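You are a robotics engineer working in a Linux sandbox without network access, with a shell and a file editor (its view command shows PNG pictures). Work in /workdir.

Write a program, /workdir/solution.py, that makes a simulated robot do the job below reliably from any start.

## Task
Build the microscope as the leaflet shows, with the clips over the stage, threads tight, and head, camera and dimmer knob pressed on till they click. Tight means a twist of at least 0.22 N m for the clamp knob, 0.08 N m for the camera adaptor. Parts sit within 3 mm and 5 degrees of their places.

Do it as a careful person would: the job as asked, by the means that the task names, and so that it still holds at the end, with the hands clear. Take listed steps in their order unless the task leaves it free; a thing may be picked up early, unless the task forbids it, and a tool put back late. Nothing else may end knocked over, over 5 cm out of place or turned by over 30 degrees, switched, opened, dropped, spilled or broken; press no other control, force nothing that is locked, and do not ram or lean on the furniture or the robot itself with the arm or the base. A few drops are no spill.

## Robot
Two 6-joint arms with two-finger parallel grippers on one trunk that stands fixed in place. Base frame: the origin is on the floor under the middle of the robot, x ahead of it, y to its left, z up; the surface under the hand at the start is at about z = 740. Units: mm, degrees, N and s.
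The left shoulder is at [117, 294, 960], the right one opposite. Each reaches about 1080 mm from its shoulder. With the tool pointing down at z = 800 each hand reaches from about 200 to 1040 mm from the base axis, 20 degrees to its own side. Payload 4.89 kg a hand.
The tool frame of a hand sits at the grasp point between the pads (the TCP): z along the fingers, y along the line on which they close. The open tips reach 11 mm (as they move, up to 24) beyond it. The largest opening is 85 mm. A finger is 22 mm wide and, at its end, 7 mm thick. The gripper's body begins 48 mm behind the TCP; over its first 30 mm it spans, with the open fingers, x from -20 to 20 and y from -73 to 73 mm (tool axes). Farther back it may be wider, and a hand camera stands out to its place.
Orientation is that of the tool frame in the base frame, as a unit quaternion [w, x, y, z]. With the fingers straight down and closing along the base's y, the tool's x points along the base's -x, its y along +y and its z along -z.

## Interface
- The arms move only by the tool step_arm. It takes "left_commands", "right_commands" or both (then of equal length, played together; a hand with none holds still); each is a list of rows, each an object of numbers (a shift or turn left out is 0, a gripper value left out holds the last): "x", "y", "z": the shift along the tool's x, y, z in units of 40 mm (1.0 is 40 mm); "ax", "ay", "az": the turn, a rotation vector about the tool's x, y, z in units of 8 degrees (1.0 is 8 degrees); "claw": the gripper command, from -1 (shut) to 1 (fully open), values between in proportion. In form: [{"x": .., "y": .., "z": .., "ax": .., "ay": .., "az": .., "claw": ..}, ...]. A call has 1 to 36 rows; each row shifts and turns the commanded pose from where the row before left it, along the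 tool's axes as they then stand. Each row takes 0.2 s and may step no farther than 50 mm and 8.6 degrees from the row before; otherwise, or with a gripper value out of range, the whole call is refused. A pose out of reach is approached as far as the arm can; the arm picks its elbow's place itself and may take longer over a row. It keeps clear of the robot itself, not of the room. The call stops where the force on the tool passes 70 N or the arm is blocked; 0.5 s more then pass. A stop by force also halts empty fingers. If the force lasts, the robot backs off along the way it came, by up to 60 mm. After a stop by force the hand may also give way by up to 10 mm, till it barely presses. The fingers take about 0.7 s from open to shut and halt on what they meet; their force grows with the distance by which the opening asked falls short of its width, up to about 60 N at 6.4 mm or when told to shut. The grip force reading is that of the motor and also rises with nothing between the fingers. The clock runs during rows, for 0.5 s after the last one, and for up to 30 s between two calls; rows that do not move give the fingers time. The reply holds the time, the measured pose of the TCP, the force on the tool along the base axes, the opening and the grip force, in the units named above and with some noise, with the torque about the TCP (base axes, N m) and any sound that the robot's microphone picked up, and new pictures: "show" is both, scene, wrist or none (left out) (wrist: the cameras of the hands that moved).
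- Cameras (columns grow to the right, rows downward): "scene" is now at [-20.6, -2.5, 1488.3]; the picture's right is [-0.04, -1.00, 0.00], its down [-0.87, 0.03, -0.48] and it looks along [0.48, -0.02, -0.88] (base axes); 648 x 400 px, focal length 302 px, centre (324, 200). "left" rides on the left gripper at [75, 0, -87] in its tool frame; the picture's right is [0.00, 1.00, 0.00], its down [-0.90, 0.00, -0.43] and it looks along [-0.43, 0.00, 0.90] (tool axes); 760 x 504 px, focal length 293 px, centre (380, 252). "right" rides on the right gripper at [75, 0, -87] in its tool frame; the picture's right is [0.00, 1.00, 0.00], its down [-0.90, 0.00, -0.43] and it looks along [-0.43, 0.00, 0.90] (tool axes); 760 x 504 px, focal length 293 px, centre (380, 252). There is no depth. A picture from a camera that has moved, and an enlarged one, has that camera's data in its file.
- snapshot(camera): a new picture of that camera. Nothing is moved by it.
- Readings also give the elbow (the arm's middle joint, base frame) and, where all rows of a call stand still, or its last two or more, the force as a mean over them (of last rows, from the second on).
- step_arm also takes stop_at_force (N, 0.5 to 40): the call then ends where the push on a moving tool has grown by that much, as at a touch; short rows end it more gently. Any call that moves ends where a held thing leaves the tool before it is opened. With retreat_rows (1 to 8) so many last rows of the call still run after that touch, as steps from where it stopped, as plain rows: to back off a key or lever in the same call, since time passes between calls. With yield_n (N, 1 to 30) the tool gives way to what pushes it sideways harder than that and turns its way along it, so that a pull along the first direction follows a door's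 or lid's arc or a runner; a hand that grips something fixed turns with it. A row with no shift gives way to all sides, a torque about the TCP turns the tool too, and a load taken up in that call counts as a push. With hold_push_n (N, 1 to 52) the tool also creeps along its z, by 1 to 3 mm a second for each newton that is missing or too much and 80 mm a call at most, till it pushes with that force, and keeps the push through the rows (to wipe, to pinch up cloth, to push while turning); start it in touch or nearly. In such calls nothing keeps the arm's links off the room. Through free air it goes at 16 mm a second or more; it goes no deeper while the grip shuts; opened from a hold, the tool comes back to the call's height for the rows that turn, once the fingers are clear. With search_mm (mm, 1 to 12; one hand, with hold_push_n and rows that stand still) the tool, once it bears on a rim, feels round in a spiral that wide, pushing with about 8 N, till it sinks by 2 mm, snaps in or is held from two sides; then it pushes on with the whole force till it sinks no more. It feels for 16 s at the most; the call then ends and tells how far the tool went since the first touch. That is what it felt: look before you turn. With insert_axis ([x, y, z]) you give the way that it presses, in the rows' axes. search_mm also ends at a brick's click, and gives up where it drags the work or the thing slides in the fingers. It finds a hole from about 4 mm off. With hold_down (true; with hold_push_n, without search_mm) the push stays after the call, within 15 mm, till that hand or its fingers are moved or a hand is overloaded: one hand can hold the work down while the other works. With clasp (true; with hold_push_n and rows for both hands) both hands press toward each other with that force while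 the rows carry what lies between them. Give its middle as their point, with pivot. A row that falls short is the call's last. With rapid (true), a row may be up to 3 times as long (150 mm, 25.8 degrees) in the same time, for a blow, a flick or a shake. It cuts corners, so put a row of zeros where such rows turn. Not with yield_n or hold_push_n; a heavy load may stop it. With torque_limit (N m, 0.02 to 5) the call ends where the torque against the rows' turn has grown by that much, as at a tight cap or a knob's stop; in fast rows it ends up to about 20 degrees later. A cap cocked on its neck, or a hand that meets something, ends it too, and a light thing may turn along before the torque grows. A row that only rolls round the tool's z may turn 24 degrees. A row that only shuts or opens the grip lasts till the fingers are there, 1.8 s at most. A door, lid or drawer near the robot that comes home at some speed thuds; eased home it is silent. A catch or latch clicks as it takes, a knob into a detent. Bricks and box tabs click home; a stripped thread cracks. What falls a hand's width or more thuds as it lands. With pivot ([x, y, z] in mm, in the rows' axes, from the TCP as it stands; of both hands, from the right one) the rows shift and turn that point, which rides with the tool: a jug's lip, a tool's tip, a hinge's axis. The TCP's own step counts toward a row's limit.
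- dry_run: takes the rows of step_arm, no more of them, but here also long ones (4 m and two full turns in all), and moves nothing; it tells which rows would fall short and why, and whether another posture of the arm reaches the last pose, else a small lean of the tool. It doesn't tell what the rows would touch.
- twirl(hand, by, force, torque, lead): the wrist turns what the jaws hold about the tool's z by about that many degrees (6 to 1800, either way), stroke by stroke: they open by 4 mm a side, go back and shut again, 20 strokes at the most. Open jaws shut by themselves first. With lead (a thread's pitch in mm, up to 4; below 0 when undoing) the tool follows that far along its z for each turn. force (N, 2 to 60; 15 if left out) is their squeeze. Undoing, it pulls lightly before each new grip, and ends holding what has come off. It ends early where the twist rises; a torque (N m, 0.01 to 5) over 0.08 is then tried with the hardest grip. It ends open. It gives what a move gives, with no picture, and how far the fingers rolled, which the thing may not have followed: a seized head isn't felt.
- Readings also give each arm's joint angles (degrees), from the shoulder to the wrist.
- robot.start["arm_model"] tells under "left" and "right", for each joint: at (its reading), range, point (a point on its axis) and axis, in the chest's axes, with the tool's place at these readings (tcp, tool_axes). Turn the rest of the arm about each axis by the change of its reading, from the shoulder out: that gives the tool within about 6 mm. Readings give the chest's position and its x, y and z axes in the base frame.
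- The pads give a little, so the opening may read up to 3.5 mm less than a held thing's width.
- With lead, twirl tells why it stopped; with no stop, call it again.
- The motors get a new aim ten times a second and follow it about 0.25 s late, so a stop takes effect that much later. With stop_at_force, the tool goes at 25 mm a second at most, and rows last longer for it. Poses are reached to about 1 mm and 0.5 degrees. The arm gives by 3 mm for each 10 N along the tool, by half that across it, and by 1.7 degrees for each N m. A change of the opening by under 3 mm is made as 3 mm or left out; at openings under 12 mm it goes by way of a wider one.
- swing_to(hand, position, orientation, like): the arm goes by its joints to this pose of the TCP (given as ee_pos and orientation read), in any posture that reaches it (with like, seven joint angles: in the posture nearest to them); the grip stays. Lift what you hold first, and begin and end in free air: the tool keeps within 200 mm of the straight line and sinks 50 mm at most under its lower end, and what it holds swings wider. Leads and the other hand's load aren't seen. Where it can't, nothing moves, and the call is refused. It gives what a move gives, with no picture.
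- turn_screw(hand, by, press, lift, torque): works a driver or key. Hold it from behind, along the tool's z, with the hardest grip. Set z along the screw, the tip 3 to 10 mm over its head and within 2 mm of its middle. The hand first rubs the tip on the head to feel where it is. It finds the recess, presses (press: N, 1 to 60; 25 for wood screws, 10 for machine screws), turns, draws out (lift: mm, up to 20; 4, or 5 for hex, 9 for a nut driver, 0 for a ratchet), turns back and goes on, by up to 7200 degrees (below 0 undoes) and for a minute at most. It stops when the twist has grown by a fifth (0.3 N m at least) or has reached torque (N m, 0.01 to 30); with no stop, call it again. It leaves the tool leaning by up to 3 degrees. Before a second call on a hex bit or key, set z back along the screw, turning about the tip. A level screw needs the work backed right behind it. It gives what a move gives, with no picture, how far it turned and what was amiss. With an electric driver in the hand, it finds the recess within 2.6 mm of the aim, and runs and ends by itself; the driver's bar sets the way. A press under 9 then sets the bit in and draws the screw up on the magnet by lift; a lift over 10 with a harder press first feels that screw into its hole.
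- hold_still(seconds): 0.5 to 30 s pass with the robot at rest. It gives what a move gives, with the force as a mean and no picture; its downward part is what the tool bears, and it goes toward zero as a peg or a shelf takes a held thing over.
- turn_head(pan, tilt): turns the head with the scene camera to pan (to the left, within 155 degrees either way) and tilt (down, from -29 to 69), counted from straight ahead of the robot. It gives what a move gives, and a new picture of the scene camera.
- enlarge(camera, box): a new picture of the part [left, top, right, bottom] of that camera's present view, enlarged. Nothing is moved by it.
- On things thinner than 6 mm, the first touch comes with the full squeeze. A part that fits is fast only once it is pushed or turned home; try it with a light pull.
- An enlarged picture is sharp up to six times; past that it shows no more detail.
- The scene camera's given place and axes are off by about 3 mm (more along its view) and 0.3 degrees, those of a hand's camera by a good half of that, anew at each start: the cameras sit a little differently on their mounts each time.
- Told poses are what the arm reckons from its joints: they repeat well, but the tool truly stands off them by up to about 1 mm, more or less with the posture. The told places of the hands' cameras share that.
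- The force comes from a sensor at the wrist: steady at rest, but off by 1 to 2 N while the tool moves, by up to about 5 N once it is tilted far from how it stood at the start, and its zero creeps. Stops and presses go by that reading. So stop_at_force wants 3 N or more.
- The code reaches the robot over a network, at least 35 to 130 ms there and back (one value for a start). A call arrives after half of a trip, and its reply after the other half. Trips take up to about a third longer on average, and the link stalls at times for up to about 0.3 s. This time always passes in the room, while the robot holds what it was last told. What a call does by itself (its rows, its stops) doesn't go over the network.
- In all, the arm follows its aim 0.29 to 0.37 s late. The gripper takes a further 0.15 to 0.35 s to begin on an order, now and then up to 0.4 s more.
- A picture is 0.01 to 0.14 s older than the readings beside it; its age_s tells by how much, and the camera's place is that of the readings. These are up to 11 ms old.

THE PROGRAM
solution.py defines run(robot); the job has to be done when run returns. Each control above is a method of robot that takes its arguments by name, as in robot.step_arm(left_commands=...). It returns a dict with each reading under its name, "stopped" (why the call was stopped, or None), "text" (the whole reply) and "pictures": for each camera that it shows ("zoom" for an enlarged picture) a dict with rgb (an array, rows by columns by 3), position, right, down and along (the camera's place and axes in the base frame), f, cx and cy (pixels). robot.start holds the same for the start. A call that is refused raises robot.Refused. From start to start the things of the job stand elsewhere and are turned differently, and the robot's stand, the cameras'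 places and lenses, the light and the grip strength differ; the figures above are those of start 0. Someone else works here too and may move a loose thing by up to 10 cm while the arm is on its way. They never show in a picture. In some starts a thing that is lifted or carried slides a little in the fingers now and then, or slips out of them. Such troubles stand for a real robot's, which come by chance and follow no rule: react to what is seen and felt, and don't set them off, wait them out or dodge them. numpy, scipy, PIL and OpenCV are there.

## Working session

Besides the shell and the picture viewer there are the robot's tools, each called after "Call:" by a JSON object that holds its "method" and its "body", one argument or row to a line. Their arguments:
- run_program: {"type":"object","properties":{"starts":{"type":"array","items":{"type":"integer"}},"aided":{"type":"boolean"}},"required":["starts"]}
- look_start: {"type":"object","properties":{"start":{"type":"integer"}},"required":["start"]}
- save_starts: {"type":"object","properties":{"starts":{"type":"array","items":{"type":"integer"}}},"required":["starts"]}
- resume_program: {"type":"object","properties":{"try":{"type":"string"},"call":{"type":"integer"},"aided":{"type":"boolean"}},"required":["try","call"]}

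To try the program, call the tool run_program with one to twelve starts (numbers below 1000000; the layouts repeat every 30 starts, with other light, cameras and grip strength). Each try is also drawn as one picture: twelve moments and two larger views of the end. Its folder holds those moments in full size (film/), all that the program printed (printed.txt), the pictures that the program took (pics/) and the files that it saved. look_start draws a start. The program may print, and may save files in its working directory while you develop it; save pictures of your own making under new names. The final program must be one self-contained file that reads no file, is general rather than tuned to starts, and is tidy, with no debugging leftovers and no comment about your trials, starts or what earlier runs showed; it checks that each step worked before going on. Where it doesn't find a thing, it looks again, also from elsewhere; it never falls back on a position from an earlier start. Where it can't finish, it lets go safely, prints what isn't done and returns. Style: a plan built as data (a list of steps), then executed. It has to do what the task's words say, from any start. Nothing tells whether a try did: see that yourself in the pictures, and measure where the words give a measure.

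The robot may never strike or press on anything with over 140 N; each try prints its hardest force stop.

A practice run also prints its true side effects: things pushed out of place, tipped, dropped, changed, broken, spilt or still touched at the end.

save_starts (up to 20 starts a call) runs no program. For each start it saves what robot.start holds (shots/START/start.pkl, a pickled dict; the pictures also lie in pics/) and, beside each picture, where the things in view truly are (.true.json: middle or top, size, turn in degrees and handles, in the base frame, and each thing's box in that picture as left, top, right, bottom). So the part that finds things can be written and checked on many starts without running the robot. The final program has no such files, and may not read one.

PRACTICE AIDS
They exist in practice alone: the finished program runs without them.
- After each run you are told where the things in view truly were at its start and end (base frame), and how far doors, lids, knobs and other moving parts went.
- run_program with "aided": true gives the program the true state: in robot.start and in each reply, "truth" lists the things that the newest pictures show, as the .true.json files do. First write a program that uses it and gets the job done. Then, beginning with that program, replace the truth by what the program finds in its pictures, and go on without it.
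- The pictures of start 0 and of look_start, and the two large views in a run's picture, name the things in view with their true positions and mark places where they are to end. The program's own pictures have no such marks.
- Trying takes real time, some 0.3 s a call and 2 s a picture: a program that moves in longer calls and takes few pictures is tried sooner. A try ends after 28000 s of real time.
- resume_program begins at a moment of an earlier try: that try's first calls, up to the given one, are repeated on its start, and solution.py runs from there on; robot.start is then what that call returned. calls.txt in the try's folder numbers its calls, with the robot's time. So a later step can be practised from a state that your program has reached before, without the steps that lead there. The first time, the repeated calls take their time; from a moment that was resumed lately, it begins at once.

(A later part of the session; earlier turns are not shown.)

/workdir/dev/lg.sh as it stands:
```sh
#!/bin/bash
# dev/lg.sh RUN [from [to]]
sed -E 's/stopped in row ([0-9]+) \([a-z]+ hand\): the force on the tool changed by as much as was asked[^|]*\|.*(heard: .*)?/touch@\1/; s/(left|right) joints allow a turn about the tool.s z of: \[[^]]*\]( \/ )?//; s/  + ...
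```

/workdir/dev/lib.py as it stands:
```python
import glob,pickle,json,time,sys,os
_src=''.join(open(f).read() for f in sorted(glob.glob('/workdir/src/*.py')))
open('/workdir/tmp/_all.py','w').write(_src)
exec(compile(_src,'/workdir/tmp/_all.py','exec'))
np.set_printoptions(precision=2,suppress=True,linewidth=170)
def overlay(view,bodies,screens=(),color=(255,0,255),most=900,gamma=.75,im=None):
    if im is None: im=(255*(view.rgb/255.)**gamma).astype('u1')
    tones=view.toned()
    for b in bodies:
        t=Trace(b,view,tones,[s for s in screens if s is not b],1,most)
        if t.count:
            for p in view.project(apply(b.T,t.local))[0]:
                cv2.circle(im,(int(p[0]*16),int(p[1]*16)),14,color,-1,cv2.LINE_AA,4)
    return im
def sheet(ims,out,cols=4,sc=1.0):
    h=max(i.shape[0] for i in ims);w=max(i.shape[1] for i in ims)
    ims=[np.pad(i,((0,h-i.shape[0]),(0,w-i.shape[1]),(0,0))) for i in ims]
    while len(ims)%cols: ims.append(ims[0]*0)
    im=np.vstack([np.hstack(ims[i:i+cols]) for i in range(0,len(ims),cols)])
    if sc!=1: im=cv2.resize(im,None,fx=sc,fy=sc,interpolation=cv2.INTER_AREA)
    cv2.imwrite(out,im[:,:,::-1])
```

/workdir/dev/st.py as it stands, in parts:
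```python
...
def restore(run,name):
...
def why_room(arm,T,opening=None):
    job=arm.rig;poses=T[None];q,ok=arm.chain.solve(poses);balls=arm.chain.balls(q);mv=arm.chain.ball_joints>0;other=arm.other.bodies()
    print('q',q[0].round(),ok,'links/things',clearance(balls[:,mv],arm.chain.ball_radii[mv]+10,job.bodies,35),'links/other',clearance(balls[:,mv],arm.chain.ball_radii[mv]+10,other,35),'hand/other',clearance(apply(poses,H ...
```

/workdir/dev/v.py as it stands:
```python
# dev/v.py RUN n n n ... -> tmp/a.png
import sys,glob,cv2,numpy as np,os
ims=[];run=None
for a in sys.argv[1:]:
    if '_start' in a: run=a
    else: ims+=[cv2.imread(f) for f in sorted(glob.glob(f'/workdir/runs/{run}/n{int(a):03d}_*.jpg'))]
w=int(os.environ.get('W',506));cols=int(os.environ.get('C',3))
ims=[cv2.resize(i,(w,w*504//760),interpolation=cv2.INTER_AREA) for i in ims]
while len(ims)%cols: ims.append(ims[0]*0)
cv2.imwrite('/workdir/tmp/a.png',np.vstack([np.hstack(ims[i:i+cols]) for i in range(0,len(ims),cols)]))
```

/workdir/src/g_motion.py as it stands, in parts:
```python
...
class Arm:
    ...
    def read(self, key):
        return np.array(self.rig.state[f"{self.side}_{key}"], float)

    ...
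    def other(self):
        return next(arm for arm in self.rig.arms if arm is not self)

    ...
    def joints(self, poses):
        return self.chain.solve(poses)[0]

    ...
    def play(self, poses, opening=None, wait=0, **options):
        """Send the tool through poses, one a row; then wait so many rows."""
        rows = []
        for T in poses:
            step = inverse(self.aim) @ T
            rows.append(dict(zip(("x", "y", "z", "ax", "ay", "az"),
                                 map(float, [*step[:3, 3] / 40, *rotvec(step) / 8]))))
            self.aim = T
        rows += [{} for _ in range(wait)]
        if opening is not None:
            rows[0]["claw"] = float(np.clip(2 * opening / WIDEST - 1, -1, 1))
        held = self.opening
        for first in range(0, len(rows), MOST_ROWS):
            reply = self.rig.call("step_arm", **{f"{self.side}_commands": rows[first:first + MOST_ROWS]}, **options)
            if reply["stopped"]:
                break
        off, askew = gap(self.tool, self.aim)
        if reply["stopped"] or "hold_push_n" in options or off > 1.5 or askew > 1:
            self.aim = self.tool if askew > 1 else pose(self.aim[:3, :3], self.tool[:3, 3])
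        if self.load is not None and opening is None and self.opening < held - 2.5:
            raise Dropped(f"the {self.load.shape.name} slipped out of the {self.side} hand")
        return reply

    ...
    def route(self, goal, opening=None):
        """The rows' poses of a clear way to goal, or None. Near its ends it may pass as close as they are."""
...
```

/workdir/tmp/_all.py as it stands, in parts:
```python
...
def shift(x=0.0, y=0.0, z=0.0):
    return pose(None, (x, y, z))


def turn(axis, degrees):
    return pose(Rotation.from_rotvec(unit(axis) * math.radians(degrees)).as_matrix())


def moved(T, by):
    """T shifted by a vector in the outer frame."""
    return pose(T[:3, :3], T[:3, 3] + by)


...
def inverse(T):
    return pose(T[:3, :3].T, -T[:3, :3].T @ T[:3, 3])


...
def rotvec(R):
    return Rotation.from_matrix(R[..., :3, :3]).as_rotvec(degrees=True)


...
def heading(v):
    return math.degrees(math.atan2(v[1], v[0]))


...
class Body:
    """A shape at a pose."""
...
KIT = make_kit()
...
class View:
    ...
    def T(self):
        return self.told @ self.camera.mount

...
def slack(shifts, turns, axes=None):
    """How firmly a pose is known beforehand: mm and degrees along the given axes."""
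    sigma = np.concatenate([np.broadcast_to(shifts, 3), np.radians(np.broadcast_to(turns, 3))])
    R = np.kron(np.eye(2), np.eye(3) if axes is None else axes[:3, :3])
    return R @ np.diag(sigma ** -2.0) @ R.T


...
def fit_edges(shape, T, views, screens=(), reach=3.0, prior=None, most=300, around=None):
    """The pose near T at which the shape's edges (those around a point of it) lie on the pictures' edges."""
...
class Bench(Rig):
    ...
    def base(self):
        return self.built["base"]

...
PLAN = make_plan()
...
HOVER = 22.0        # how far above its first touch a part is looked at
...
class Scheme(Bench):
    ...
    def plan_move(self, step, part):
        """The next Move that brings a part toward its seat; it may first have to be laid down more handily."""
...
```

```bash
cd /workdir && for k in 3 13 19; do echo "######## $k"; W=200 dev/lg.sh 012_start$k | grep -v ' anchor \| hover \| grip \|inspect True' | sed -E 's/ \/ stopped in row.*bears again.*/ SANK/; s/slants/sl/; s/the (left|right) tool went since the first touch/went/; s/step_arm //' | cut -c1-170 | head -105; done
```

```text
######## 3
== 4 long spacer call 5 t 8 real 5
 15s move right w 34 open 48.00 cost 7.49 sl [29. 30.] tip [ 0. 0. 20.] cam 0 to [641. -74. 771.] 0
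 39s load [0.62, 0.63, 0.63, 0.61] 0.63 [-1.21 -0.53 1.18] [-0.12 -0.31 -0.35] ERR [ 0. 1.4 -0.2] tilt 0 1 yaw 0.30 PRIOR [0.5 0.9 1.4] [3]
 43s touch 116.75 120
 56s searched 38.17 [-2.8 -1.1 0.8]
 58s down 0.46 [-3.7 -0.5 0.8]
 62s check 0.70 [ 0.53 0.16 -0.06] [-0.17 0.56 -0. ] ERR [ 1.1 1.4 -0.7] tilt 1 0 yaw 0.10 [4]
== 5 ring light call 27 t 62 real 97
 77s move left w 22 open 36.00 cost 6.48 sl [0. 0.] tip [52. 0. 1.] cam 0 to [546. -74. 811.] 0
 98s load [0.41, 0.4, 0.21, 0.22] 0.55 [ 1.07 -2.15 -1.93] [0.05 0.38 0.66] ERR [0.9 2.2 2.4] tilt 1 0 yaw -0.50 PRIOR [-0.2 -0.4 0.5] [7]
 104s touch 60.84 80
 108s down 2.61 [ 0.5 -0.4 2. ]
 111s check 0.39 [1.14 0.43 3.23] [ 0.19 -2.38 0.15] ERR [1.7 1.4 3.6] tilt 2 1 yaw 0.30 [8]
== 6 short spacer call 50 t 111 real 153
 122s move left w 34 open 48.00 cost 8.72 sl [14. 15.] tip [-0. -9. 5.2] cam -90 to [641. -74. 839.] 0
 144s load [0.48, 0.49, 0.48, 0.47] 0.69 [-0.34 -0.67 -1.28] [-0.17 0.96 -0.1 ] ERR [0.6 1. 1.4] tilt 1 1 yaw 0.30 PRIOR [-0. 0.3 0.3] [11]
 150s touch 32.40 52
 152s down 2.10 [-0.5 -1.5 2.3]
 155s check 0.47 [-0.07 0.2 2.55] [-1.36 -1.36 -0.27] ERR [0.5 1.5 1.9] tilt 2 1 yaw -0.10 [12]
== 7 focus arm call 74 t 155 real 207
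 167s move left w 28 open 42.00 cost 4.74 sl [9. 0.] tip [52. 0. 3.] cam -180 to [546. -74. 855.] 0
 190s load [0.29, 0.44, 0.25, 0.23] 0.29 [-0.44 0.57 6.23] [-0.02 -0.84 -0.68] ERR [-0.1 1.2 -0.1] tilt 1 0 yaw 0.00 PRIOR [-0.7 0.6 6.1] [15]
 196s touch 22.84 36
 198s down 0.87 [-0.8 -1.4 0.8]
 201s check 0.48 [-0.45 -0.15 -0.13] [-0.28 -1.15 -0.05] ERR [-0.3 1.1 0.2] tilt 1 1 yaw 0.10 [16]
== 8 column washer call 98 t 201 real 266
 211s move left w 31.80 open 45.80 cost 9.87 sl [0. 0.] tip [0. 0. 0.6] cam 5 to [641. -74. 891.] 0
 # 110 | stopped in row 4 (left hand): the held thing left the tool; the commanded pose is now the measured one
 226s TROUBLE the column washer slipped out of the left hand
 233s move left w 31.80 open 45.80 cost 9.65 sl [0. 0.] tip [0. 0. 0.6] cam -83 to [641. -74. 891.] 0
 254s load [0.53, 0.25, 0.27, 0.27] 0.48 [ 0.44 -0.51 -0.29] [ 0.03 0.17 -0.12] ERR [0.3 0.3 0.2] tilt 0 0 PRIOR [-0.2 0.7 -0.1] [21]
 259s touch 1.58 20
 261s down 1.18 [-0.6 -1.2 2.3]
 264s check 0.36 [0.24 0.45 2.2 ] [ 0.02 -0.38 -0.01] ERR [0.8 0.7 1.5] tilt 0 1 [22]
== 9 clamp knob call 133 t 264 real 347
 274s move left w 33.70 open 47.70 cost 4.01 sl [0. 0.] tip [0. 0. 5.] cam -95 to [641. -74. 899.] 0
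 292s load [0.52, 0.25, 0.26, 0.38] 0.70 [0.39 0.11 0.38] [-0.02 0.34 0.03] [25]
 296s touch 9.03 12
 # 153 10 3 | went: [0.4, -0.9, 0.1] SANK
 301s searched 8.43 [-0.9 -0.4 1.8]
 # 154 twirl left 1080 25 0.33 1.25 | fingers rolled: 990.0 / strokes: 6
 361s twirl 934.50
 # 155 twirl left 1080 25 0.33 1.25 | fingers rolled: 900.0 / strokes: 6
 430s twirl 932.50
 # 156 twirl left 1080 25 0.33 1.25 | fingers rolled: 305.0 / strokes: 4 / stopped: the twist at the wrist rose to the torque asked for
 470s twirl 931.90
 473s check 0.42 [-0.31 0.18 2.25] [ 0.17 -0.63 -0.47] [26]
== 10 zoom body call 160 t 473 real 818
 484s move right w 54 open 68.00 cost 3.39 sl [1. 0.] tip [ 0. 0. 53.] cam 90 to [546. -74. 835.] 0
 507s load [0.38, 0.37, 0.38, 0.38] 0.29 [1.52 0.02 0.34] [ 0.04 -0.16 0.06] ERR [-0.3 0.5 -0.4] tilt 0 0 yaw -0.30 PRIOR [-0.4 -1.1 -0. ] [29]
 511s touch 24.44 29
 513s down -2.76 [ 0.1 -0.7 -2.1]
 516s check 0.37 [ 0.17 0.34 -1.33] [ 0.82 -0.41 -0.1 ] ERR [-0.5 1.4 0.2] tilt 1 0 yaw -0.00 [30]
== 11 head call 183 t 516 real 866
 526s move right w 40 open 54.00 cost 2.81 sl [0. 0.] tip [15. 0. 21.] cam 180 to [546. -73. 899.] 0
 544s load [0.41, 0.22, 0.43, 0.43] 0.28 [-0.18 0.75 -0.25] [ 0.29 -0.03 -0.41] [33]
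 548s touch 9.55 10
 # 201 10 3 | went: [0.8, -3.4, -0.1]
 565s searched 9.28 [ 3.2 -0.5 5.6]
 567s down 8.79 [1. 1.6 0.2]
 # 205 | stopped in row 5 (right hand): the held thing left the tool; the commanded pose is now the measured one
 575s pressed 10.33 
 578s pressed 10.63 
 581s check 0.19 [ 1.29 -0.32 -1.29] [-0.65 0.17 2.74] [34]
== 12 camera adaptor call 212 t 581 real 1003
 592s move right w 28 open 34.00 cost 15.21 sl [30. 60.] tip [-5.4 -2.5 15. ] cam 85 to [ 827. -298. 749.] 0
 608s load [0.49, 0.4, 0.5, 0.51] 0.64 [-0.48 0.63 2.07] [-0. -2.39 -0.01] [37]
 620s move right w 28 open 42.00 cost 3.26 sl [1. 0.] tip [0. 0. 7.] cam -124 to [563. -73. 940.] 0
 639s load [0.62, 0.33, 0.27, 0.6] 0.46 [0.12 0.15 0.71] [0.16 0.34 0.04] [40]
 643s touch 8.54 8.50
 # 248 10 3 | went: [4.7, -0.6, -2.5]
 660s searched 5.44 [0. 3.7 6.8]
 724s twirl 990.10
 778s twirl 997.00
 # 251 twirl right 1080 25 0.12 1.25 | fingers rolled: 0.0 / strokes: 0 / stopped: the jaws are shut, and hold nothing
 780s twirl 997.00
 784s check 0.03 [-0.26 0.39 0.36] [-0.54 -0.61 -0.02] [41]
== 13 camera call 255 t 784 real 1478
 795s move right w 36 open 50.00 cost 2.87 sl [0. 0.] tip [ 0. 0. 17.] cam -84 to [563. -73. 964.] 0
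 812s load [0.65, 0.63, 0.4, 0.19] 0.76 [ 0.32 -0.88 0.16] [-0.22 0.31 0.19] [44]
 816s touch 8.36 10
 # 275 10 3 | went: [-1.2, -1.8, -0.2]
 833s searched 8.06 [0.3 3.3 6.1]
 835s down 7.17 [0.7 1.4 1.8]
 # 278 | heard: thud
 844s pressed -19.27 thud
 848s check 0.05 [ 1.68 -0.5 -1.09] [0.26 0.36 0.28] [45]
== 14 left eye tube call 284 t 848 real 1588
 859s move left w 28 open 42.00 cost 4.74 sl [0. 0.] tip [ 0. 0. 22.] cam -22 to [524. -41. 924.] 0
 887s load [0.55, 0.54, 0.53, 0.32] 0.51 [0.48 0.4 0.53] [-0.57 -0.21 -0.03] ERR [ 0.1 -0.3 -1. ] tilt 1 2 PRIOR [-0.3 0.2 -0.4] [48]
 892s touch -0.74 16
 894s down -10.44 [-0.4 -0.9 1.4]
 # 308 | heard: thud
 897s check 0.05 [-0.47 0.07 3.36] [ 0.05 -0.29 -0. ] ERR [ -2.9 -208.7 182.2] tilt 0 90 [49]
== 15 right eye tube call 310 t 897 real 1635
 911s move right w 28 open 42.00 cost 3.36 sl [0. 0.] tip [ 0. 0. 21.] cam 38 to [ 527. -109. 924.] 0
 929s load [0.61, 0.59, 0.62, 0.33] 0.63 [-0.34 -0.36 0.53] [-0.2 0.21 -0.05] ERR [ 1.4 1.7 -0.4] tilt 0 0 PRIOR [1.9 1.6 0.1] [52]
 934s touch -1.00 16
 936s down -10.10 [-0.2 -0.2 -0.4]
 # 332 | heard: thud
 939s check 0.02 [ 0.55 -0.41 -0.47] [-0.04 0.27 -0.01] ERR [-15.6 112.9 178.4] tilt 0 90 [53]
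== 16 left eyepiece call 334 t 939 real 1677
 950s inspect False [ 626.8 -325.2 767.6] 1.50 ERR [-93.3 -7.2 4.7] tilt 1 90 [54]
 958s inspect False [ 626.8 -325.2 767.6] 1.50 ERR [-93.3 -7.2 4.7] tilt 1 90 [55]
 979s move right w 26 open 40.00 cost 13.67 sl [30. 60.] tip [ 2.9 0.8 22.3] cam -74 to [ 752. -328. 749.] 0
######## 13
== 4 long spacer call 5 t 9 real 5
 15s move left w 34 open 48.00 cost 7.30 sl [30. 30.] tip [ 0. 0. 20.] cam -90 to [590. 24. 771.] 0
 35s load [0.52, 0.53, 0.53, 0.52] 0.62 [-0.37 0.51 0.28] [0.26 0.06 0.01] ERR [-0.5 -1. -0.5] tilt 0 0 yaw 0.20 PRIOR [ 0. -1.2 -0.1] [3]
 40s touch 100.36 120
 46s down -0.11 [-1.1 1.2 0. ]
 49s check 0.42 [-0.21 -0.24 3.15] [ 0.23 -0.1 -0.36] ERR [-0.7 -1.5 2.1] tilt 0 0 yaw -0.40 [4]
== 5 ring light call 26 t 49 real 71
 58s move left w 22 open 36.00 cost 6.91 sl [15. 15.] tip [61. 0. 3.] cam 180 to [495. 24. 811.] 0
 78s load [0.45, 0.45, 0.39, 0.37] 0.41 [ 0.58 -0.96 -1.01] [ 0.02 -0.15 0.04] ERR [-0.5 -1.2 -0. ] tilt 0 0 yaw 0.10 PRIOR [ 0.3 -0.3 -1. ] [7]
 84s touch 60.70 80
 88s down 1.30 [-1.1 -0.7 1.8]
 91s check 0.46 [ 0.19 -0.36 1.64] [ 0.23 -0.98 0.1 ] ERR [-0.5 -1.6 1.6] tilt 1 1 yaw 0.10 [8]
== 6 short spacer call 49 t 91 real 129
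 103s move left w 34 open 48.00 cost 8.27 sl [15. 15.] tip [ 9. -0. 5.2] cam 90 to [590. 24. 839.] 0
 122s load [0.52, 0.5, 0.51, 0.51] 0.75 [-0.81 -0.33 -0.42] [-0.09 -0.72 0.15] ERR [-0.7 -1.5 -0.3] tilt 1 1 yaw 0.20 PRIOR [-0.4 -0.6 -0.5] [11]
 127s touch 33.44 52
 129s down 0.43 [-0.3 -0.3 1.5]
 133s check 0.55 [-0.17 0.25 2.11] [0.7 0.18 0.06] ERR [-0.6 -1. 1. ] tilt 1 1 yaw 0.00 [12]
== 7 focus arm call 69 t 133 real 183
 139s move left w 28 open 42.00 cost 3.57 sl [0. 0.] tip [52. 0. 3.] cam 180 to [495. 24. 855.] 0
 158s load [0.4, 0.26, 0.29, 0.38] 0.33 [ 0.76 -1.17 -0.73] [ 0.17 -0.16 0.05] ERR [-0.6 -0.4 0.2] tilt 1 0 yaw -0.00 PRIOR [ 0.2 0.8 -0.5] [15]
 164s touch 17.20 36
 166s down 1.28 [-0.1 0.1 0. ]
 169s check 0.43 [-0.27 -0.53 1.22] [-0.57 -1.43 0.04] ERR [-1.1 -1.7 1.1] tilt 2 1 yaw 0.00 [16]
== 8 column washer call 90 t 169 real 231
 178s move left w 31.80 open 45.80 cost 9.25 sl [0. 0.] tip [0. 0. 0.6] cam -92 to [590. 24. 891.] 0
 196s load [0.55, 0.24, 0.55, 0.3] 0.51 [ 0.2 -0.01 0.94] [ 0.1 0.14 -0.01] ERR [-0.4 -0.8 -1. ] tilt 0 0 PRIOR [-0.4 -0.6 -0. ] [19]
 201s touch 0.29 20
 203s down -0.01 [-0.2 0.1 1.7]
 206s check 0.34 [0.47 0.42 1.96] [-0.12 -0.35 -0.2 ] ERR [-1. -0.8 0.9] tilt 0 1 [20]
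== 9 clamp knob call 112 t 206 real 279
 216s move left w 33.70 open 47.70 cost 3.91 sl [1. 0.] tip [0. 0. 4.] cam 33 to [590. 24. 899.] 0
 239s load [0.58, 0.52, 0.58, 0.34] 0.76 [ 0.02 0.77 -0.04] [-0. 0.77 0.11] [23]
 242s touch 8.25 12
 # 131 10 3 | went: [2.9, 3.6, -0.3]
 260s searched 8.05 [ 4.6 -5.1 10.4]
 # 132 twirl left 1080 25 0.33 1.25 | fingers rolled: 930.0 / strokes: 6
 327s twirl 932.70
 # 133 twirl left 1080 25 0.33 1.25 | fingers rolled: 900.0 / strokes: 6
 393s twirl 929.70
 # 134 twirl left 1080 25 0.33 1.25 | fingers rolled: 307.0 / strokes: 4 / stopped: the twist at the wrist rose to the torque asked for
 432s twirl 929.00
 435s check 0.30 [ 1.85 1.16 -4.63] [-0.6 0.85 -0.1 ] [24]
== 10 zoom body call 138 t 435 real 764
 446s move right w 54 open 68.00 cost 2.99 sl [0. 0.] tip [ 0. 0. 53.] cam 90 to [495. 23. 835.] 0
 462s load [0.42, 0.22, 0.3, 0.2] 0.26 [-0.67 -3.29 0.48] [-0.65 0.19 0.09] ERR [-3.1 -1.9 -0.2] tilt 1 1 yaw 0.00 PRIOR [ 0.4 -1.2 0.2] [27]
 466s touch 27.69 29
 # 158 10 3 | went: [0.2, 3.3, -29.9] SANK
 472s searched -2.53 [ 0. -0.2 -2.1]
 474s down -2.43 [ 0.2 -0.5 -1.9]
 477s check 0.23 [ 1.29 -0.57 3.39] [ 0.78 1.02 -0.7 ] ERR [-1.5 -7.2 5.6] tilt 1 0 yaw -0.70 [28]
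== 11 head call 163 t 477 real 832
 487s move right w 40 open 54.00 cost 3.01 sl [0. 0.] tip [15. 0. 21.] cam 179 to [495. 23. 899.] 0
 506s load [0.38, 0.38, 0.26, 0.27] 0.37 [ 0.18 -0.92 -0.58] [0.25 0.01 0.46] [31]
 511s touch 9.74 10
 # 182 10 3 | went: [2.8, 0.8, 0.0]
 528s searched 9.57 [-2.2 3.5 5.2]
 530s down 9.54 [-0.3 0.4 0. ]
 539s pressed 9.75 
 542s pressed 9.75 
 544s check 0.19 [ 0.37 -0.34 -0.01] [-0.24 2.86 3.36] [32]
== 12 camera adaptor call 193 t 544 real 966
 557s move right w 28 open 42.00 cost 13.49 sl [46. 45.] tip [ 0. 4.5 11. ] cam -1 to [ 520. -111. 749.] 0
 575s TROUBLE no clear way for the right hand
 _log(f'== {i} {step.name} call {_N[0]} t {self.state["t"]:.0f} real {time.time()-_T0:.0f}');return _do(self,step)
 if self.attempt(step):
 arm.travel(shift(z=HOVER) @ goal @ inverse(arm.load.T))
<run_path>.Trouble: no clear way for the right hand

end real 990
######## 19
== 4 long spacer call 5 t 9 real 5
 16s move left w 34 open 48.00 cost 7.34 sl [30. 30.] tip [ 0. 0. 20.] cam -180 to [539. 26. 771.] 0
 38s load [0.62, 0.24, 0.23, 0.22] 0.69 [-0.19 0.96 -0.52] [0.04 0.48 0.04] ERR [-0.5 1.2 0.1] tilt 0 0 yaw 0.00 PRIOR [-0.9 0.2 -0.3] [3]
 44s touch 101.56 120
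 49s down 0.79 [-1.1 -0.7 1.8]
 52s check 0.51 [0.04 0.26 1.51] [ 0.16 -1.42 -0.23] ERR [-0.9 1.6 0.4] tilt 1 0 yaw -0.20 [4]
== 5 ring light call 26 t 52 real 71
 64s move left w 22 open 36.00 cost 6.63 sl [0. 0.] tip [52. 0. 2.] cam 0 to [444. 26. 811.] 0
 87s load [0.41, 0.25, 0.3, 0.39] 0.55 [ 0.24 -1.36 -1.9 ] [0.27 0.53 0.38] ERR [-0.8 1.9 0.8] tilt 1 0 yaw -0.30 PRIOR [-1.1 0.3 -1.1] [7]
 91s touch 79.20 80
 # 44 10 3 | went: [-0.2, 1.9, -0.3]
 115s searched 2.45 [-2.6 -7.1 5.1]
 116s down 2.35 [-0.4 -1.2 0.4]
 119s check 0.47 [0.42 0.48 2.29] [ 0.3 -1.73 0.26] ERR [-0.6 1.6 2.2] tilt 2 1 yaw 0.30 [8]
== 6 short spacer call 49 t 119 real 221
 129s move right w 34 open 48.00 cost 10.35 sl [15. 15.] tip [ 9. -0. 6.3] cam -180 to [539. 26. 839.] 0
 157s load [0.46, 0.46, 0.28, 0.39] 0.39 [-0.42 1.17 -0.6 ] [ 0.07 -1.01 -0.12] ERR [-0.8 1.3 -0.1] tilt 1 2 yaw 0.10 PRIOR [-1.4 0.2 -0.5] [11]
 162s touch 34.36 52
 165s down 1.35 [-0.7 0.3 0.9]
 168s check 0.50 [-0.26 0. 2.06] [0.06 0.52 0.32] ERR [-1.2 1.3 1. ] tilt 1 1 yaw 0.40 [12]
== 7 focus arm call 74 t 168 real 283
 180s move left w 28 open 42.00 cost 4.36 sl [0. 0.] tip [52. 0. 4.] cam -180 to [444. 26. 855.] 0
 204s load [0.43, 0.32, 0.34, 0.25] 0.23 [2.2 1.25 0.17] [ 0.3 -0.64 -0.59] ERR [-1.3 2. -0.7] tilt 1 0 yaw 0.70 PRIOR [ 0.9 0.5 -0.7] [15]
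 210s touch 19.63 36
 212s down 0.67 [ 0.5 0.5 -1.8]
 214s check 0.39 [ 0.15 -0.21 1.23] [-0.46 -0.46 0.06] ERR [-1.3 1.2 1.1] tilt 1 1 yaw 0.10 [16]
== 8 column washer call 97 t 214 real 346
 225s move left w 31.80 open 45.80 cost 9.94 sl [1. 0.] tip [0. 0. 0.6] cam 175 to [539. 26. 891.] 0
 244s load [0.55, 0.17, 0.38, 0.34] 0.00 [-0.61 0.85 -0.33] [ 0.06 -0.34 -0.06] ERR [-0.3 0.7 -0.5] tilt 0 0 PRIOR [-1. -0.1 -0.8] [19]
 249s touch 1.63 20
 251s down 1.13 [0.4 0.2 1.3]
 254s check 0.37 [-0.19 -0.17 1.09] [-0.11 -0.49 0.05] ERR [-1.1 1.1 0. ] tilt 0 1 [20]
== 9 clamp knob call 120 t 254 real 396
 267s inspect False [303.1 -6.2 760.3] 2.20 [21]
 275s move right w 33.70 open 47.70 cost 4.09 sl [0. 0.] tip [0. 0. 4.] cam -123 to [539. 26. 899.] 0
 292s load [0.62, 0.21, 0.23, 0.28] 0.63 [-0.29 1.44 0.07] [0.16 0.63 0.01] [24]
 296s touch 8.69 12
 # 146 10 3 | went: [-0.1, -0.1, 0.0] SANK
 301s searched 8.69 [1.2 0.1 1.2]
 # 147 twirl right 1080 25 0.33 1.25 | fingers rolled: 1080.0 / strokes: 7
 372s twirl 930.40
 # 148 twirl right 1080 25 0.33 1.25 | fingers rolled: 900.0 / strokes: 6
 440s twirl 927.70
 # 149 twirl right 1080 25 0.33 1.25 | fingers rolled: 201.0 / strokes: 4 / stopped: the twist at the wrist rose to the torque asked for
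 478s twirl 927.50
 481s check 0.37 [0.24 0.45 1.56] [-0.59 0.18 -0.2 ] [25]
== 10 zoom body call 153 t 481 real 892
 490s move right w 54 open 68.00 cost 3.51 sl [2. 0.] tip [ 0. 0. 53.] cam 90 to [444. 26. 835.] 0
 499s TROUBLE the zoom body is no longer where it was
 504s move right w 54 open 68.00 cost 4.18 sl [ 0. 13.] tip [ 0. 3. 58.] cam -83 to [533. 158. 766.] 77
 520s load [0.42, 0.1, 0.19, 0.15] 0.12 [-0.04 0.17 0.71] [-0. 0.28 0.26] ERR [-3.1 4.9 3.4] tilt 78 78 PRIOR [-3. 4.8 4.2] [30]
 538s move left w 54 open 68.00 cost 7.46 sl [45. 30.] tip [-0. 3. 54.7] cam 90 to [444. 26. 835.] 0
 559s load [0.38, 0.36, 0.39, 0.39] 0.20 [-0.51 -0.73 0.87] [-0.39 -0.86 -0.31] ERR [-1.3 1.9 -0.4] tilt 1 1 yaw -0.30 PRIOR [-0.4 1.6 0.6] [33]
 565s touch 10.33 29
 566s down -1.19 [ 0.8 -0.1 -2.1]
 570s check 0.40 [-0.1 0.06 -1.51] [ 0.12 -0.38 -0.01] ERR [-0.9 1.4 -0.5] tilt 0 0 yaw 0.10 [34]
== 11 head call 198 t 570 real 995
 583s move right w 40 open 54.00 cost 3.00 sl [0. 0.] tip [15. 0. 21.] cam -180 to [445. 26. 899.] 0
 604s load [0.42, 0.26, 0.42, 0.42] 0.31 [-0.17 1.6 -0.28] [-0.29 0.17 -0.58] [37]
 608s touch 10.04 10
 # 217 10 3 | went: [0.7, -3.7, -0.3]
 625s searched 9.74 [3.3 0.5 7. ]
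 627s down 9.67 [ 0.4 0.5 -0.5]
 636s pressed 9.57 
 640s pressed 10.27 
 642s check 0.08 [ 0.4 -0.76 1.42] [-1.11 1.78 1.39] [38]
== 12 camera adaptor call 228 t 642 real 1145
 655s move right w 28 open 42.00 cost 13.58 sl [30. 60.] tip [ 4.3 -1.4 13.3] cam 131 to [ 709. -198. 749.] 0
 671s load [0.56, 0.22, 0.26, 0.47] 0.65 [1.01 1.2 1.03] [-0.01 -0.38 -0.09] [41]
 684s move right w 28 open 42.00 cost 3.43 sl [0. 0.] tip [0. 0. 7.] cam 174 to [460. 25. 939.] 0
 702s load [0.68, 0.26, 0.28, 0.68] 0.27 [-2.16 0.92 -0.14] [ 0.1 0.26 -0.02] [44]
 706s touch 18.01 8.50
 # 262 10 3 | went: [4.7, 0.3, -6.7] SANK
 721s searched 11.51 [ 0.4 -0.4 1.7]
 742s twirl 981.00
 # 264 twirl right 1080 25 0.12 1.25 | fingers rolled: 0.0 / strokes: 0 / stopped: the jaws are shut, and hold nothing
 744s twirl 981.00
 # 265 twirl right 1080 25 0.12 1.25 | fingers rolled: 0.0 / strokes: 0 / stopped: the jaws are shut, and hold nothing
 747s twirl 981.00
 750s check 0.02 [ 0.3 -0.32 0.77] [-0.42 -0.24 0.02] [45]
== 13 camera call 269 t 750 real 1312
 760s move right w 36 open 50.00 cost 3.04 sl [0. 0.] tip [ 0. 0. 17.] cam -48 to [460. 25. 963.] 0
 778s load [0.72, 0.3, 0.7, 0.69] 0.75 [ 0.09 -1.28 -0.09] [-0.05 0.15 0.14] [48]
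 783s touch -1.42 10
 784s down -10.13 [0.2 0.4 0.6]
 # 288 | heard: thud
 787s check 0.09 [-0.39 0.07 -0.54] [-0.45 1.47 -0.04] [49]
== 14 left eye tube call 291 t 787 real 1349
 799s move right w 28 open 42.00 cost 3.69 sl [0. 0.] tip [ 0. 0. 21.] cam -31 to [421. 58. 923.] 0
 819s load [0.62, 0.61, 0.28, 0.63] 0.51 [-0.83 -0.69 -0.32] [-0.44 0.04 0.05] ERR [-1.6 1.5 -0.1] tilt 0 1 PRIOR [-1.2 0.4 -0.5] [52]
 824s touch 10.44 16
 825s down 10.04 [0.5 0. 2.4]
 829s check 0.03 [-0.23 0.01 0.38] [ 0.2 -0.41 -0.01] ERR [ -41. -183.8 178.8] tilt 0 79 [53]
== 15 right eye tube call 313 t 829 real 1405
 839s move right w 28 open 42.00 cost 3.54 sl [0. 0.] tip [ 0. 0. 21.] cam -147 to [423. -10. 923.] 0
 846s TROUBLE the fingers met something on their way to the eye tube
 853s move right w 28 open 42.00 cost 3.56 sl [0. 0.] tip [ 0. 0. 21.] cam -148 to [423. -10. 923.] 0
 860s TROUBLE the fingers met something on their way to the eye tube
 867s move right w 28 open 42.00 cost 3.55 sl [0. 0.] tip [ 0. 0. 21.] cam 60 to [423. -10. 923.] 0
 885s load [0.67, 0.3, 0.35, 0.64] 0.49 [-0.63 -1.14 0.26] [ 0.55 0.28 -0.02] ERR [-0.8 1.2 -1. ] tilt 0 1 PRIOR [ 0.5 1.3 -0.7] [60]
 888s touch 25.69 16
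 # 350 10 3 | went: [0.9, -1.6, -0.9]
 905s searched 24.69 [ 0.4 -0.8 7.2]
 907s down 24.69 [-0.2 -0.4 1.9]
 910s check 0.11 [-1.08 0.04 0.17] [-0.09 0.08 -0.14] ERR [ 9. 12.3 -19.4] tilt 0 49 [61]
```

```bash
cd /workdir && W=420 C=4 python dev/v.py 012_start0 28 31 32 38 46 47
```

```text
(no output)
```

View /workdir/tmp/a.png

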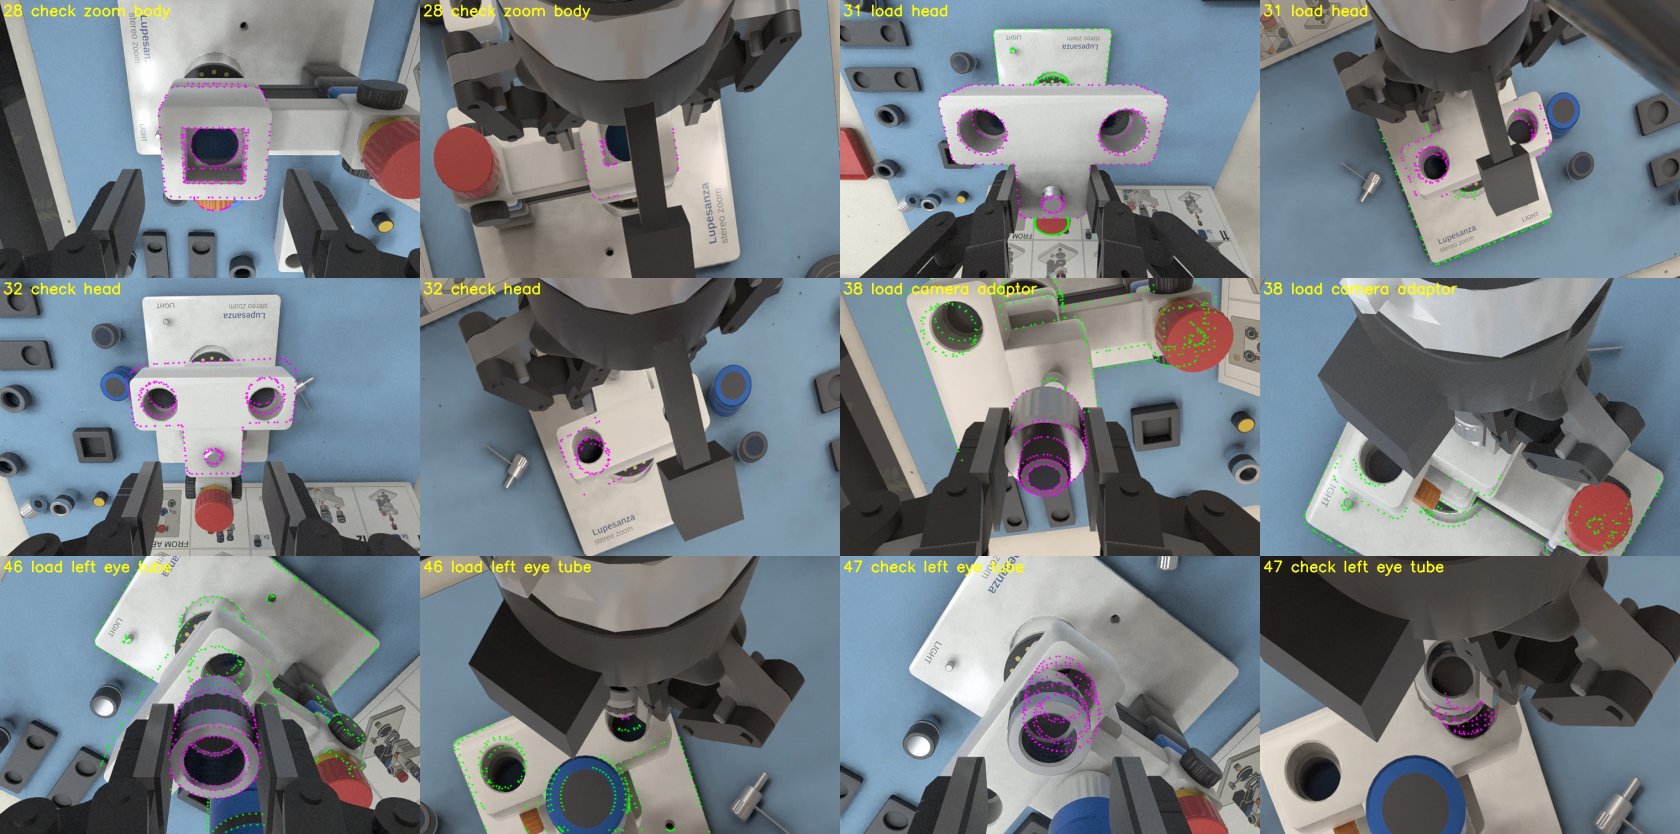

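```bash
cd /workdir && cat > dev/t.py <<'E'
exec(open('/workdir/dev/st.py').read())
for n in (32,38,39,42,43,46,50,51,54,58):
    j=restore('012_start0',f'n{n:03d}')
    zoom=j.built['zoom body'];Z0=shift(395.3,24.6,833.2)@turn(Z,heading(zoom.T[:3,0]))
    H=Z0@shift(5,0,64)
    others=[b for k,b in j.built.items() if k not in('head',)]
    f=fit_edges(KIT['head'],H,j.views,others,4.,slack((5,5,2),(.3,.3,2)))
    g=fit_edges(KIT['base'],j.base.T,j.views,[b for k,b in j.built.items() if k not in('base','head')]+[Body(KIT['head'],H)],4.,slack((5,5,2),(.1,.1,2)))
    rel=inverse(g.T)@f.T
    print(n,round(f.support,2),f.count,round(g.support,2),g.count,rel[:3,3],rotvec(rel))
E
OMP_NUM_THREADS=1 python dev/t.py; ls tmp/*.png tmp/*.jpg 2>/dev/null | head -40
```

```text
32 0.43 405 0.62 207 [  6.55   0.05 146.91] [-0.06  0.28 -0.57]
38 0.34 248 0.57 111 [  3.79  -2.03 145.84] [ 0.03 -0.   -0.9 ]
39 0.34 265 0.45 119 [  3.04  -2.26 144.91] [-0.07 -0.01 -0.04]
42 0.38 273 0.42 122 [  3.15   2.59 144.67] [-0.04  0.05 -0.13]
43 0.39 308 0.62 125 [  5.97   2.67 146.37] [-0.04  0.02 -0.03]
46 0.29 276 0.47 216 [  5.85  -0.46 151.02] [-0.09  0.08 -0.5 ]
50 0.36 161 0.65 132 [  3.14  -0.41 146.41] [0.02 0.   0.44]
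51 0.28 199 0.68 116 [  3.34  -0.44 145.63] [ 0.   -0.01  0.04]
54 0.36 140 0.78 67 [  6.91   2.89 147.81] [-0.03  0.   -0.1 ]
58 0.24 124 0.64 210 [  6.36   0.89 147.36] [-0.06 -0.02 -0.34]
tmp/a.png
tmp/b.png
```

```bash
cd /workdir && grep -h ' anchor ' runs/012_start0/log.txt | cut -c1-70 | tail -36 | paste - - ; cat > dev/t.py <<'E'
exec(open('/workdir/dev/st.py').read())
def unanchor(run):
    out={};pend=[]
    import re
    for l in open(f'/workdir/runs/{run}/log.txt'):
        m=re.search(r'anchor (\w+) \S+ \d+ \[(.*)\]',l)
        if m: pend.append(np.array(m[2].split(),float))
        m=re.search(r'\[(\d+)\]$',l.strip())
        if m and ' anchor ' not in l: out[int(m[1])]=pend;pend=[]
    return out
U=unanchor('012_start0')
def views(n):
    j=restore('012_start0',f'n{n:03d}')
    for v,d in zip(j.views,U[n]): v.told=moved(v.told,d)
    return j
for ns in ((32,),(38,),(39,),(42,),(43,),(46,),(32,38),(39,42,43,46),(47,50,51,54)):
    js=[views(n) for n in ns];j=js[0];V=[v for j in js for v in j.views]
    H=j.base.T@shift(5,0,148)
    others=[b for k,b in js[-1].built.items() if k not in('head',)]
    f=fit_edges(KIT['head'],H,V,others,4.,slack((5,5,2),(.3,.3,2)))
    g=fit_edges(KIT['base'],j.base.T,V,[b for k,b in js[-1].built.items() if k not in('base','head')]+[Body(KIT['head'],H)],4.,slack((5,5,2),(.1,.1,2)))
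    rel=inverse(g.T)@f.T
    print(ns,round(f.support,2),f.count,round(g.support,2),g.count,rel[:3,3],rotvec(rel),g.T[:3,3])
    if ns==(32,38): sheet([overlay(v,[Body(KIT['head'],f.T),Body(KIT['base'],g.T)],others) for v in V],'tmp/a.png',2)
E
OMP_NUM_THREADS=1 python dev/t.py
```

```text
 590s anchor right 0.00 0 [ 0. -0.  0.]	 590s anchor left 0.00 0 [ 0. -0.  0.]
 617s anchor right 0.50 14 [-0.35  0.67 -0.17]	 617s anchor left 0.00 0 [ 0. -0.  0.]
 692s anchor left 0.14 131 [ 2.56 -1.04  0.2 ]	 692s anchor right 0.36 26 [-0.05 -1.77 -0.25]
 808s anchor left 0.26 140 [ 2.91 -0.19 -0.3 ]	 808s anchor right 0.24 16 [-0.   -1.7  -0.26]
 836s anchor right 0.33 121 [2.35 0.08 0.03]	 836s anchor left 0.00 0 [0. 0. 0.]
 845s anchor right 0.00 18 [ 0.04 -0.03 -0.01]	 845s anchor left 0.00 0 [0. 0. 0.]
 875s anchor right 0.10 171 [-0.81  0.61 -0.14]	 875s anchor left 0.12 48 [-0.27 -0.17  0.04]
 902s anchor right 0.16 80 [2.33 0.84 0.48]	 902s anchor left 0.10 43 [-0.02  0.95  0.12]
 945s anchor left 0.35 129 [ 1.88 -0.38 -1.55]	 945s anchor right 0.48 13 [1.55 0.08 0.29]
 956s anchor left 0.46 51 [ 1.57 -0.09 -0.31]	 956s anchor right 0.39 14 [1.6  0.08 0.3 ]
 996s anchor right 0.21 242 [-1.83 -1.04  0.28]	 996s anchor left 0.10 47 [-0.2  -1.2   0.27]
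 1022s anchor right 0.03 124 [ 0.55  0.04 -0.06]	 1022s anchor left 0.06 91 [ 0.3   0.43 -0.09]
 1059s anchor right 0.41 180 [1.05 1.1  0.18]	 1059s anchor left 0.47 134 [2.67 0.09 0.57]
 1070s anchor right 0.42 87 [0.77 0.99 0.14]	 1070s anchor left 0.45 90 [2.23 0.21 0.41]
 1102s anchor right 0.06 157 [ 0.61 -0.14 -0.32]	 1102s anchor left 0.05 66 [-0.06 -0.11  0.02]
 1112s anchor right 0.04 45 [-0.17 -0.1   0.04]	 1112s anchor left 0.12 18 [-0.66 -0.09  0.14]
 1157s anchor right 0.50 170 [ 1.1   1.32 -1.41]	 1157s anchor left 0.40 70 [ 1.32 -0.5   0.01]
 1166s anchor right 0.13 39 [ 0.13  0.25 -0.04]	 1166s anchor left 0.30 42 [ 1.07 -0.86  0.15]
(32,) 0.42 403 0.56 201 [  6.63   0.27 147.09] [-0.04  0.26 -0.54] [394.33  25.61 749.17]
(38,) 0.27 280 0.65 115 [  6.38  -0.33 147.52] [ 0.07 -0.08 -1.05] [394.4   25.82 749.99]
(39,) 0.37 268 0.61 113 [  6.4   -0.91 147.42] [-0.11  0.04 -0.18] [394.61  25.59 749.3 ]
(42,) 0.38 277 0.61 121 [  5.12   2.68 143.59] [-0.01 -0.01 -0.22] [395.78  23.39 752.58]
(43,) 0.38 316 0.61 128 [  5.99   2.53 146.41] [-0.06  0.04  0.03] [394.92  23.52 750.23]
(46,) 0.31 278 0.52 197 [  6.08  -1.94 149.26] [ 0.01  0.02 -0.3 ] [394.87  26.85 749.15]
(32, 38) 0.34 671 0.59 322 [  6.42   0.09 147.12] [-0.06  0.23 -0.52] [394.31  25.7  749.65]
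(39, 42, 43, 46) 0.32 1020 0.41 557 [  6.16   0.14 148.65] [-0.27 -0.19 -0.28] [394.97  25.09 749.13]
(47, 50, 51, 54) 0.28 479 0.35 472 [  3.57  -0.78 145.24] [ 0.1   0.03 -0.65] [397.27  26.21 752.4 ]
```

View /workdir/tmp/a.png

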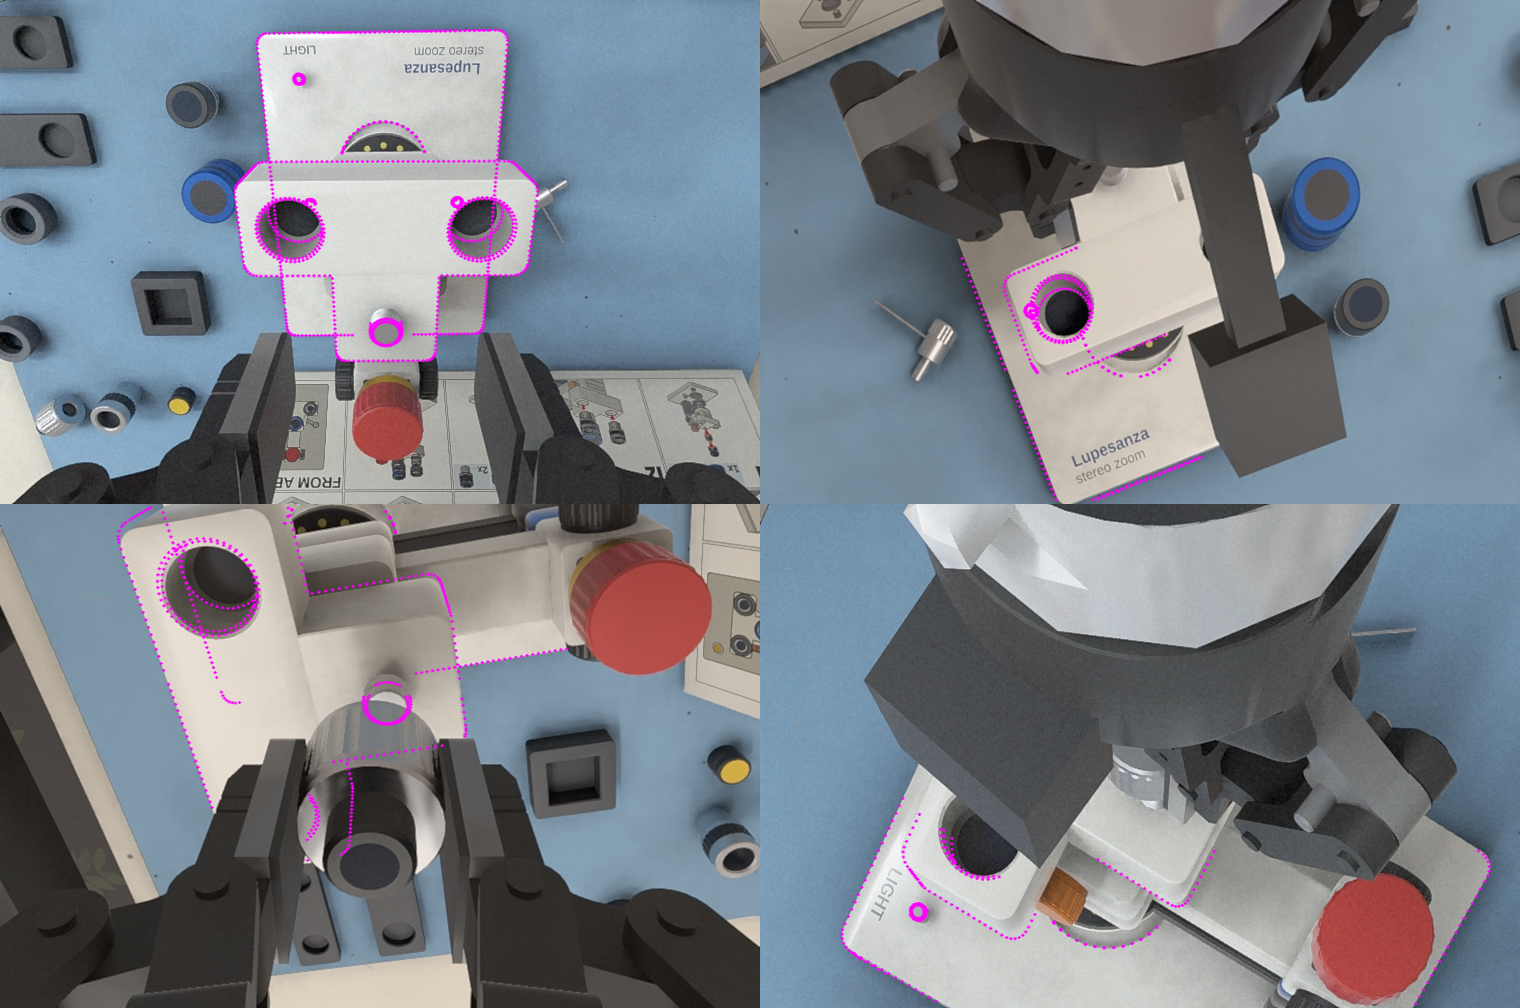

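```bash
cd /workdir && W=230 dev/lg.sh 012_start13 | tail -12 | head -6;  W=230 dev/lg.sh 012_start3 | tail -14 | head -9; cat > dev/t.py <<'E'
exec(open('/workdir/dev/st.py').read())
def place(arm,T,opening):
    j=arm.rig;arm.aim=T;q=np.zeros(7);q[arm.chain.moving]=arm.joints(T[None])[0];s=arm.side
    j.state[s+'_joint angles']=q;j.state[s+'_ee_pos']=T[:3,3];j.state[s+'_orientation']=np.roll(Rotation.from_matrix(T[:3,:3]).as_quat(),1);j.state[s+'_opening']=opening
for run,n,k in (('012_start13',33,12),('012_start3',max(int(f[-7:-4]) for f in glob.glob('runs/012_start3/n*.pkl'))-1,18)):
    j=restore(run,f'n{n:03d}');print(j.words)
    p=min(j.loose,key=lambda p:np.linalg.norm(p.middle-j.noted[0].middle))
    m=j.plan_move(PLAN[k],p);a=m.arm;print(a.side,m.cost,m.goal[:3,3])
    place(a.other,a.other.parking,85)
    j.loose.remove(p);place(a,moved(p.T@m.grasp,30*Z),m.hold.width);a.load=Body(p.shape,inverse(m.grasp))
    G=shift(z=HOVER+(PLAN[k].depth if k==18 else 0))@m.goal@m.grasp
    for T in (a.aim,G):
        for h in (0,30,80): why_room(a,moved(T,h*Z))
    print(a.route(G) is not None)
E
OMP_NUM_THREADS=1 python dev/t.py
```

```text
== 12 camera adaptor call 193 t 544 real 966
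 557s inspect True [ 511.6 -147.2 764.1] 91.30 [33]
 557s move right w 28 open 42.00 cost 13.49 slants [46. 45.] tip [ 0. 4.5 11. ] cam -1 to [ 520. -111. 749.] 0
 568s hover 0.47 [-0.18 -0.34 -0.38] 0.66 [34]
 574s grip 27.60 28 48.6 [ 0.1 -0.9 -2.8]
 575s TROUBLE no clear way for the right hand
 1114s check 0.06 [0.18 0.01 0.27] [-0.02 -0.16 0.01] ERR [-57.6 71.9 202.7] tilt 0 90 [69]
== 18 left eye cup call 430 t 1114 real 1878
 1125s inspect True [ 487.5 -214.3 758.9] 0.10 ERR [ 1.5 1.7 -0.1] tilt 0 0 [70]
 1125s move right w 35 open 49.00 cost 4.70 slants [0. 0.] tip [0. 0. 6.1] cam -29 to [524. -41. 974.] 0
 1130s hover 0.50 [ 0.02 -0.02 -0.38] 0.06 ERR [ 1.5 1.7 -0.5] tilt 0 0 [71]
 # 441 step_arm | stopped in row 3 (right hand): the held thing left the tool; the commanded pose is now the measured one
 1136s grip 31.70 35 0.8 [-0.2 0.5 0.1]
 1137s TROUBLE no clear way for the right hand
 _log(f'== {i} {step.name} call {_N[0]} t {self.state["t"]:.0f} real {time.time()-_T0:.0f}');return _do(self,step)
('inspect', True, array([ 511.6, -147.2,  764.1]), 91.3, '[33]')
right 13.489478209474816 [ 519.71 -111.13  748.93]
q [  12.   43.   82.   80.   81. -171.] [ True] links/things [35] links/other [35] hand/other [35] self [85.73] hand [31.08]
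q [  12.   41.   81.   76.   81. -171.] [ True] links/things [35] links/other [35] hand/other [35] self [85.73] hand [35.]
q [  12.   37.   79.   71.   81. -171.] [ True] links/things [35] links/other [35] hand/other [35] self [85.73] hand [35.]
q [  30.   38.  134.  213.  111. -158.] [ True] links/things [35] links/other [35] hand/other [35] self [55.12] hand [22.02]
q [  30.   33.  134.  208.  111. -158.] [ True] links/things [35] links/other [35] hand/other [35] self [55.12] hand [16.6]
q [  30.   24.  134.  199.  111. -158.] [ True] links/things [35] links/other [35] hand/other [35] self [55.12] hand [0.53]
False
('inspect', True, array([ 487.5, -214.3,  758.9]), 0.1, 'ERR', array([ 1.5,  1.7, -0.1]), 'tilt', 0, 0, '[70]')
right 4.698808845295957 [523.71 -40.81 973.95]
q [   9.   17.  127.  144.   90. -149.] [ True] links/things [35] links/other [35] hand/other [35] self [76.81] hand [26.44]
q [   9.   13.  126.  138.   90. -149.] [ True] links/things [35] links/other [35] hand/other [35] self [76.81] hand [10.86]
q [   9.    7.  122.  130.   90. -149.] [ True] links/things [35] links/other [35] hand/other [35] self [76.81] hand [20.28]
q [  26.   14.   90.  104.   90. -125.] [ True] links/things [35] links/other [35] hand/other [35] self [76.72] hand [21.16]
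q [  26.   13.   86.  100.   90. -125.] [ True] links/things [35] links/other [35] hand/other [35] self [76.72] hand [35.]
q [  26.   13.   80.   93.   90. -125.] [ True] links/things [35] links/other [35] hand/other [35] self [76.72] hand [35.]
False
```

```bash
cd /workdir && W=500 C=3 python dev/v.py 012_start0 61 62 68 24
```

```text
(no output)
```

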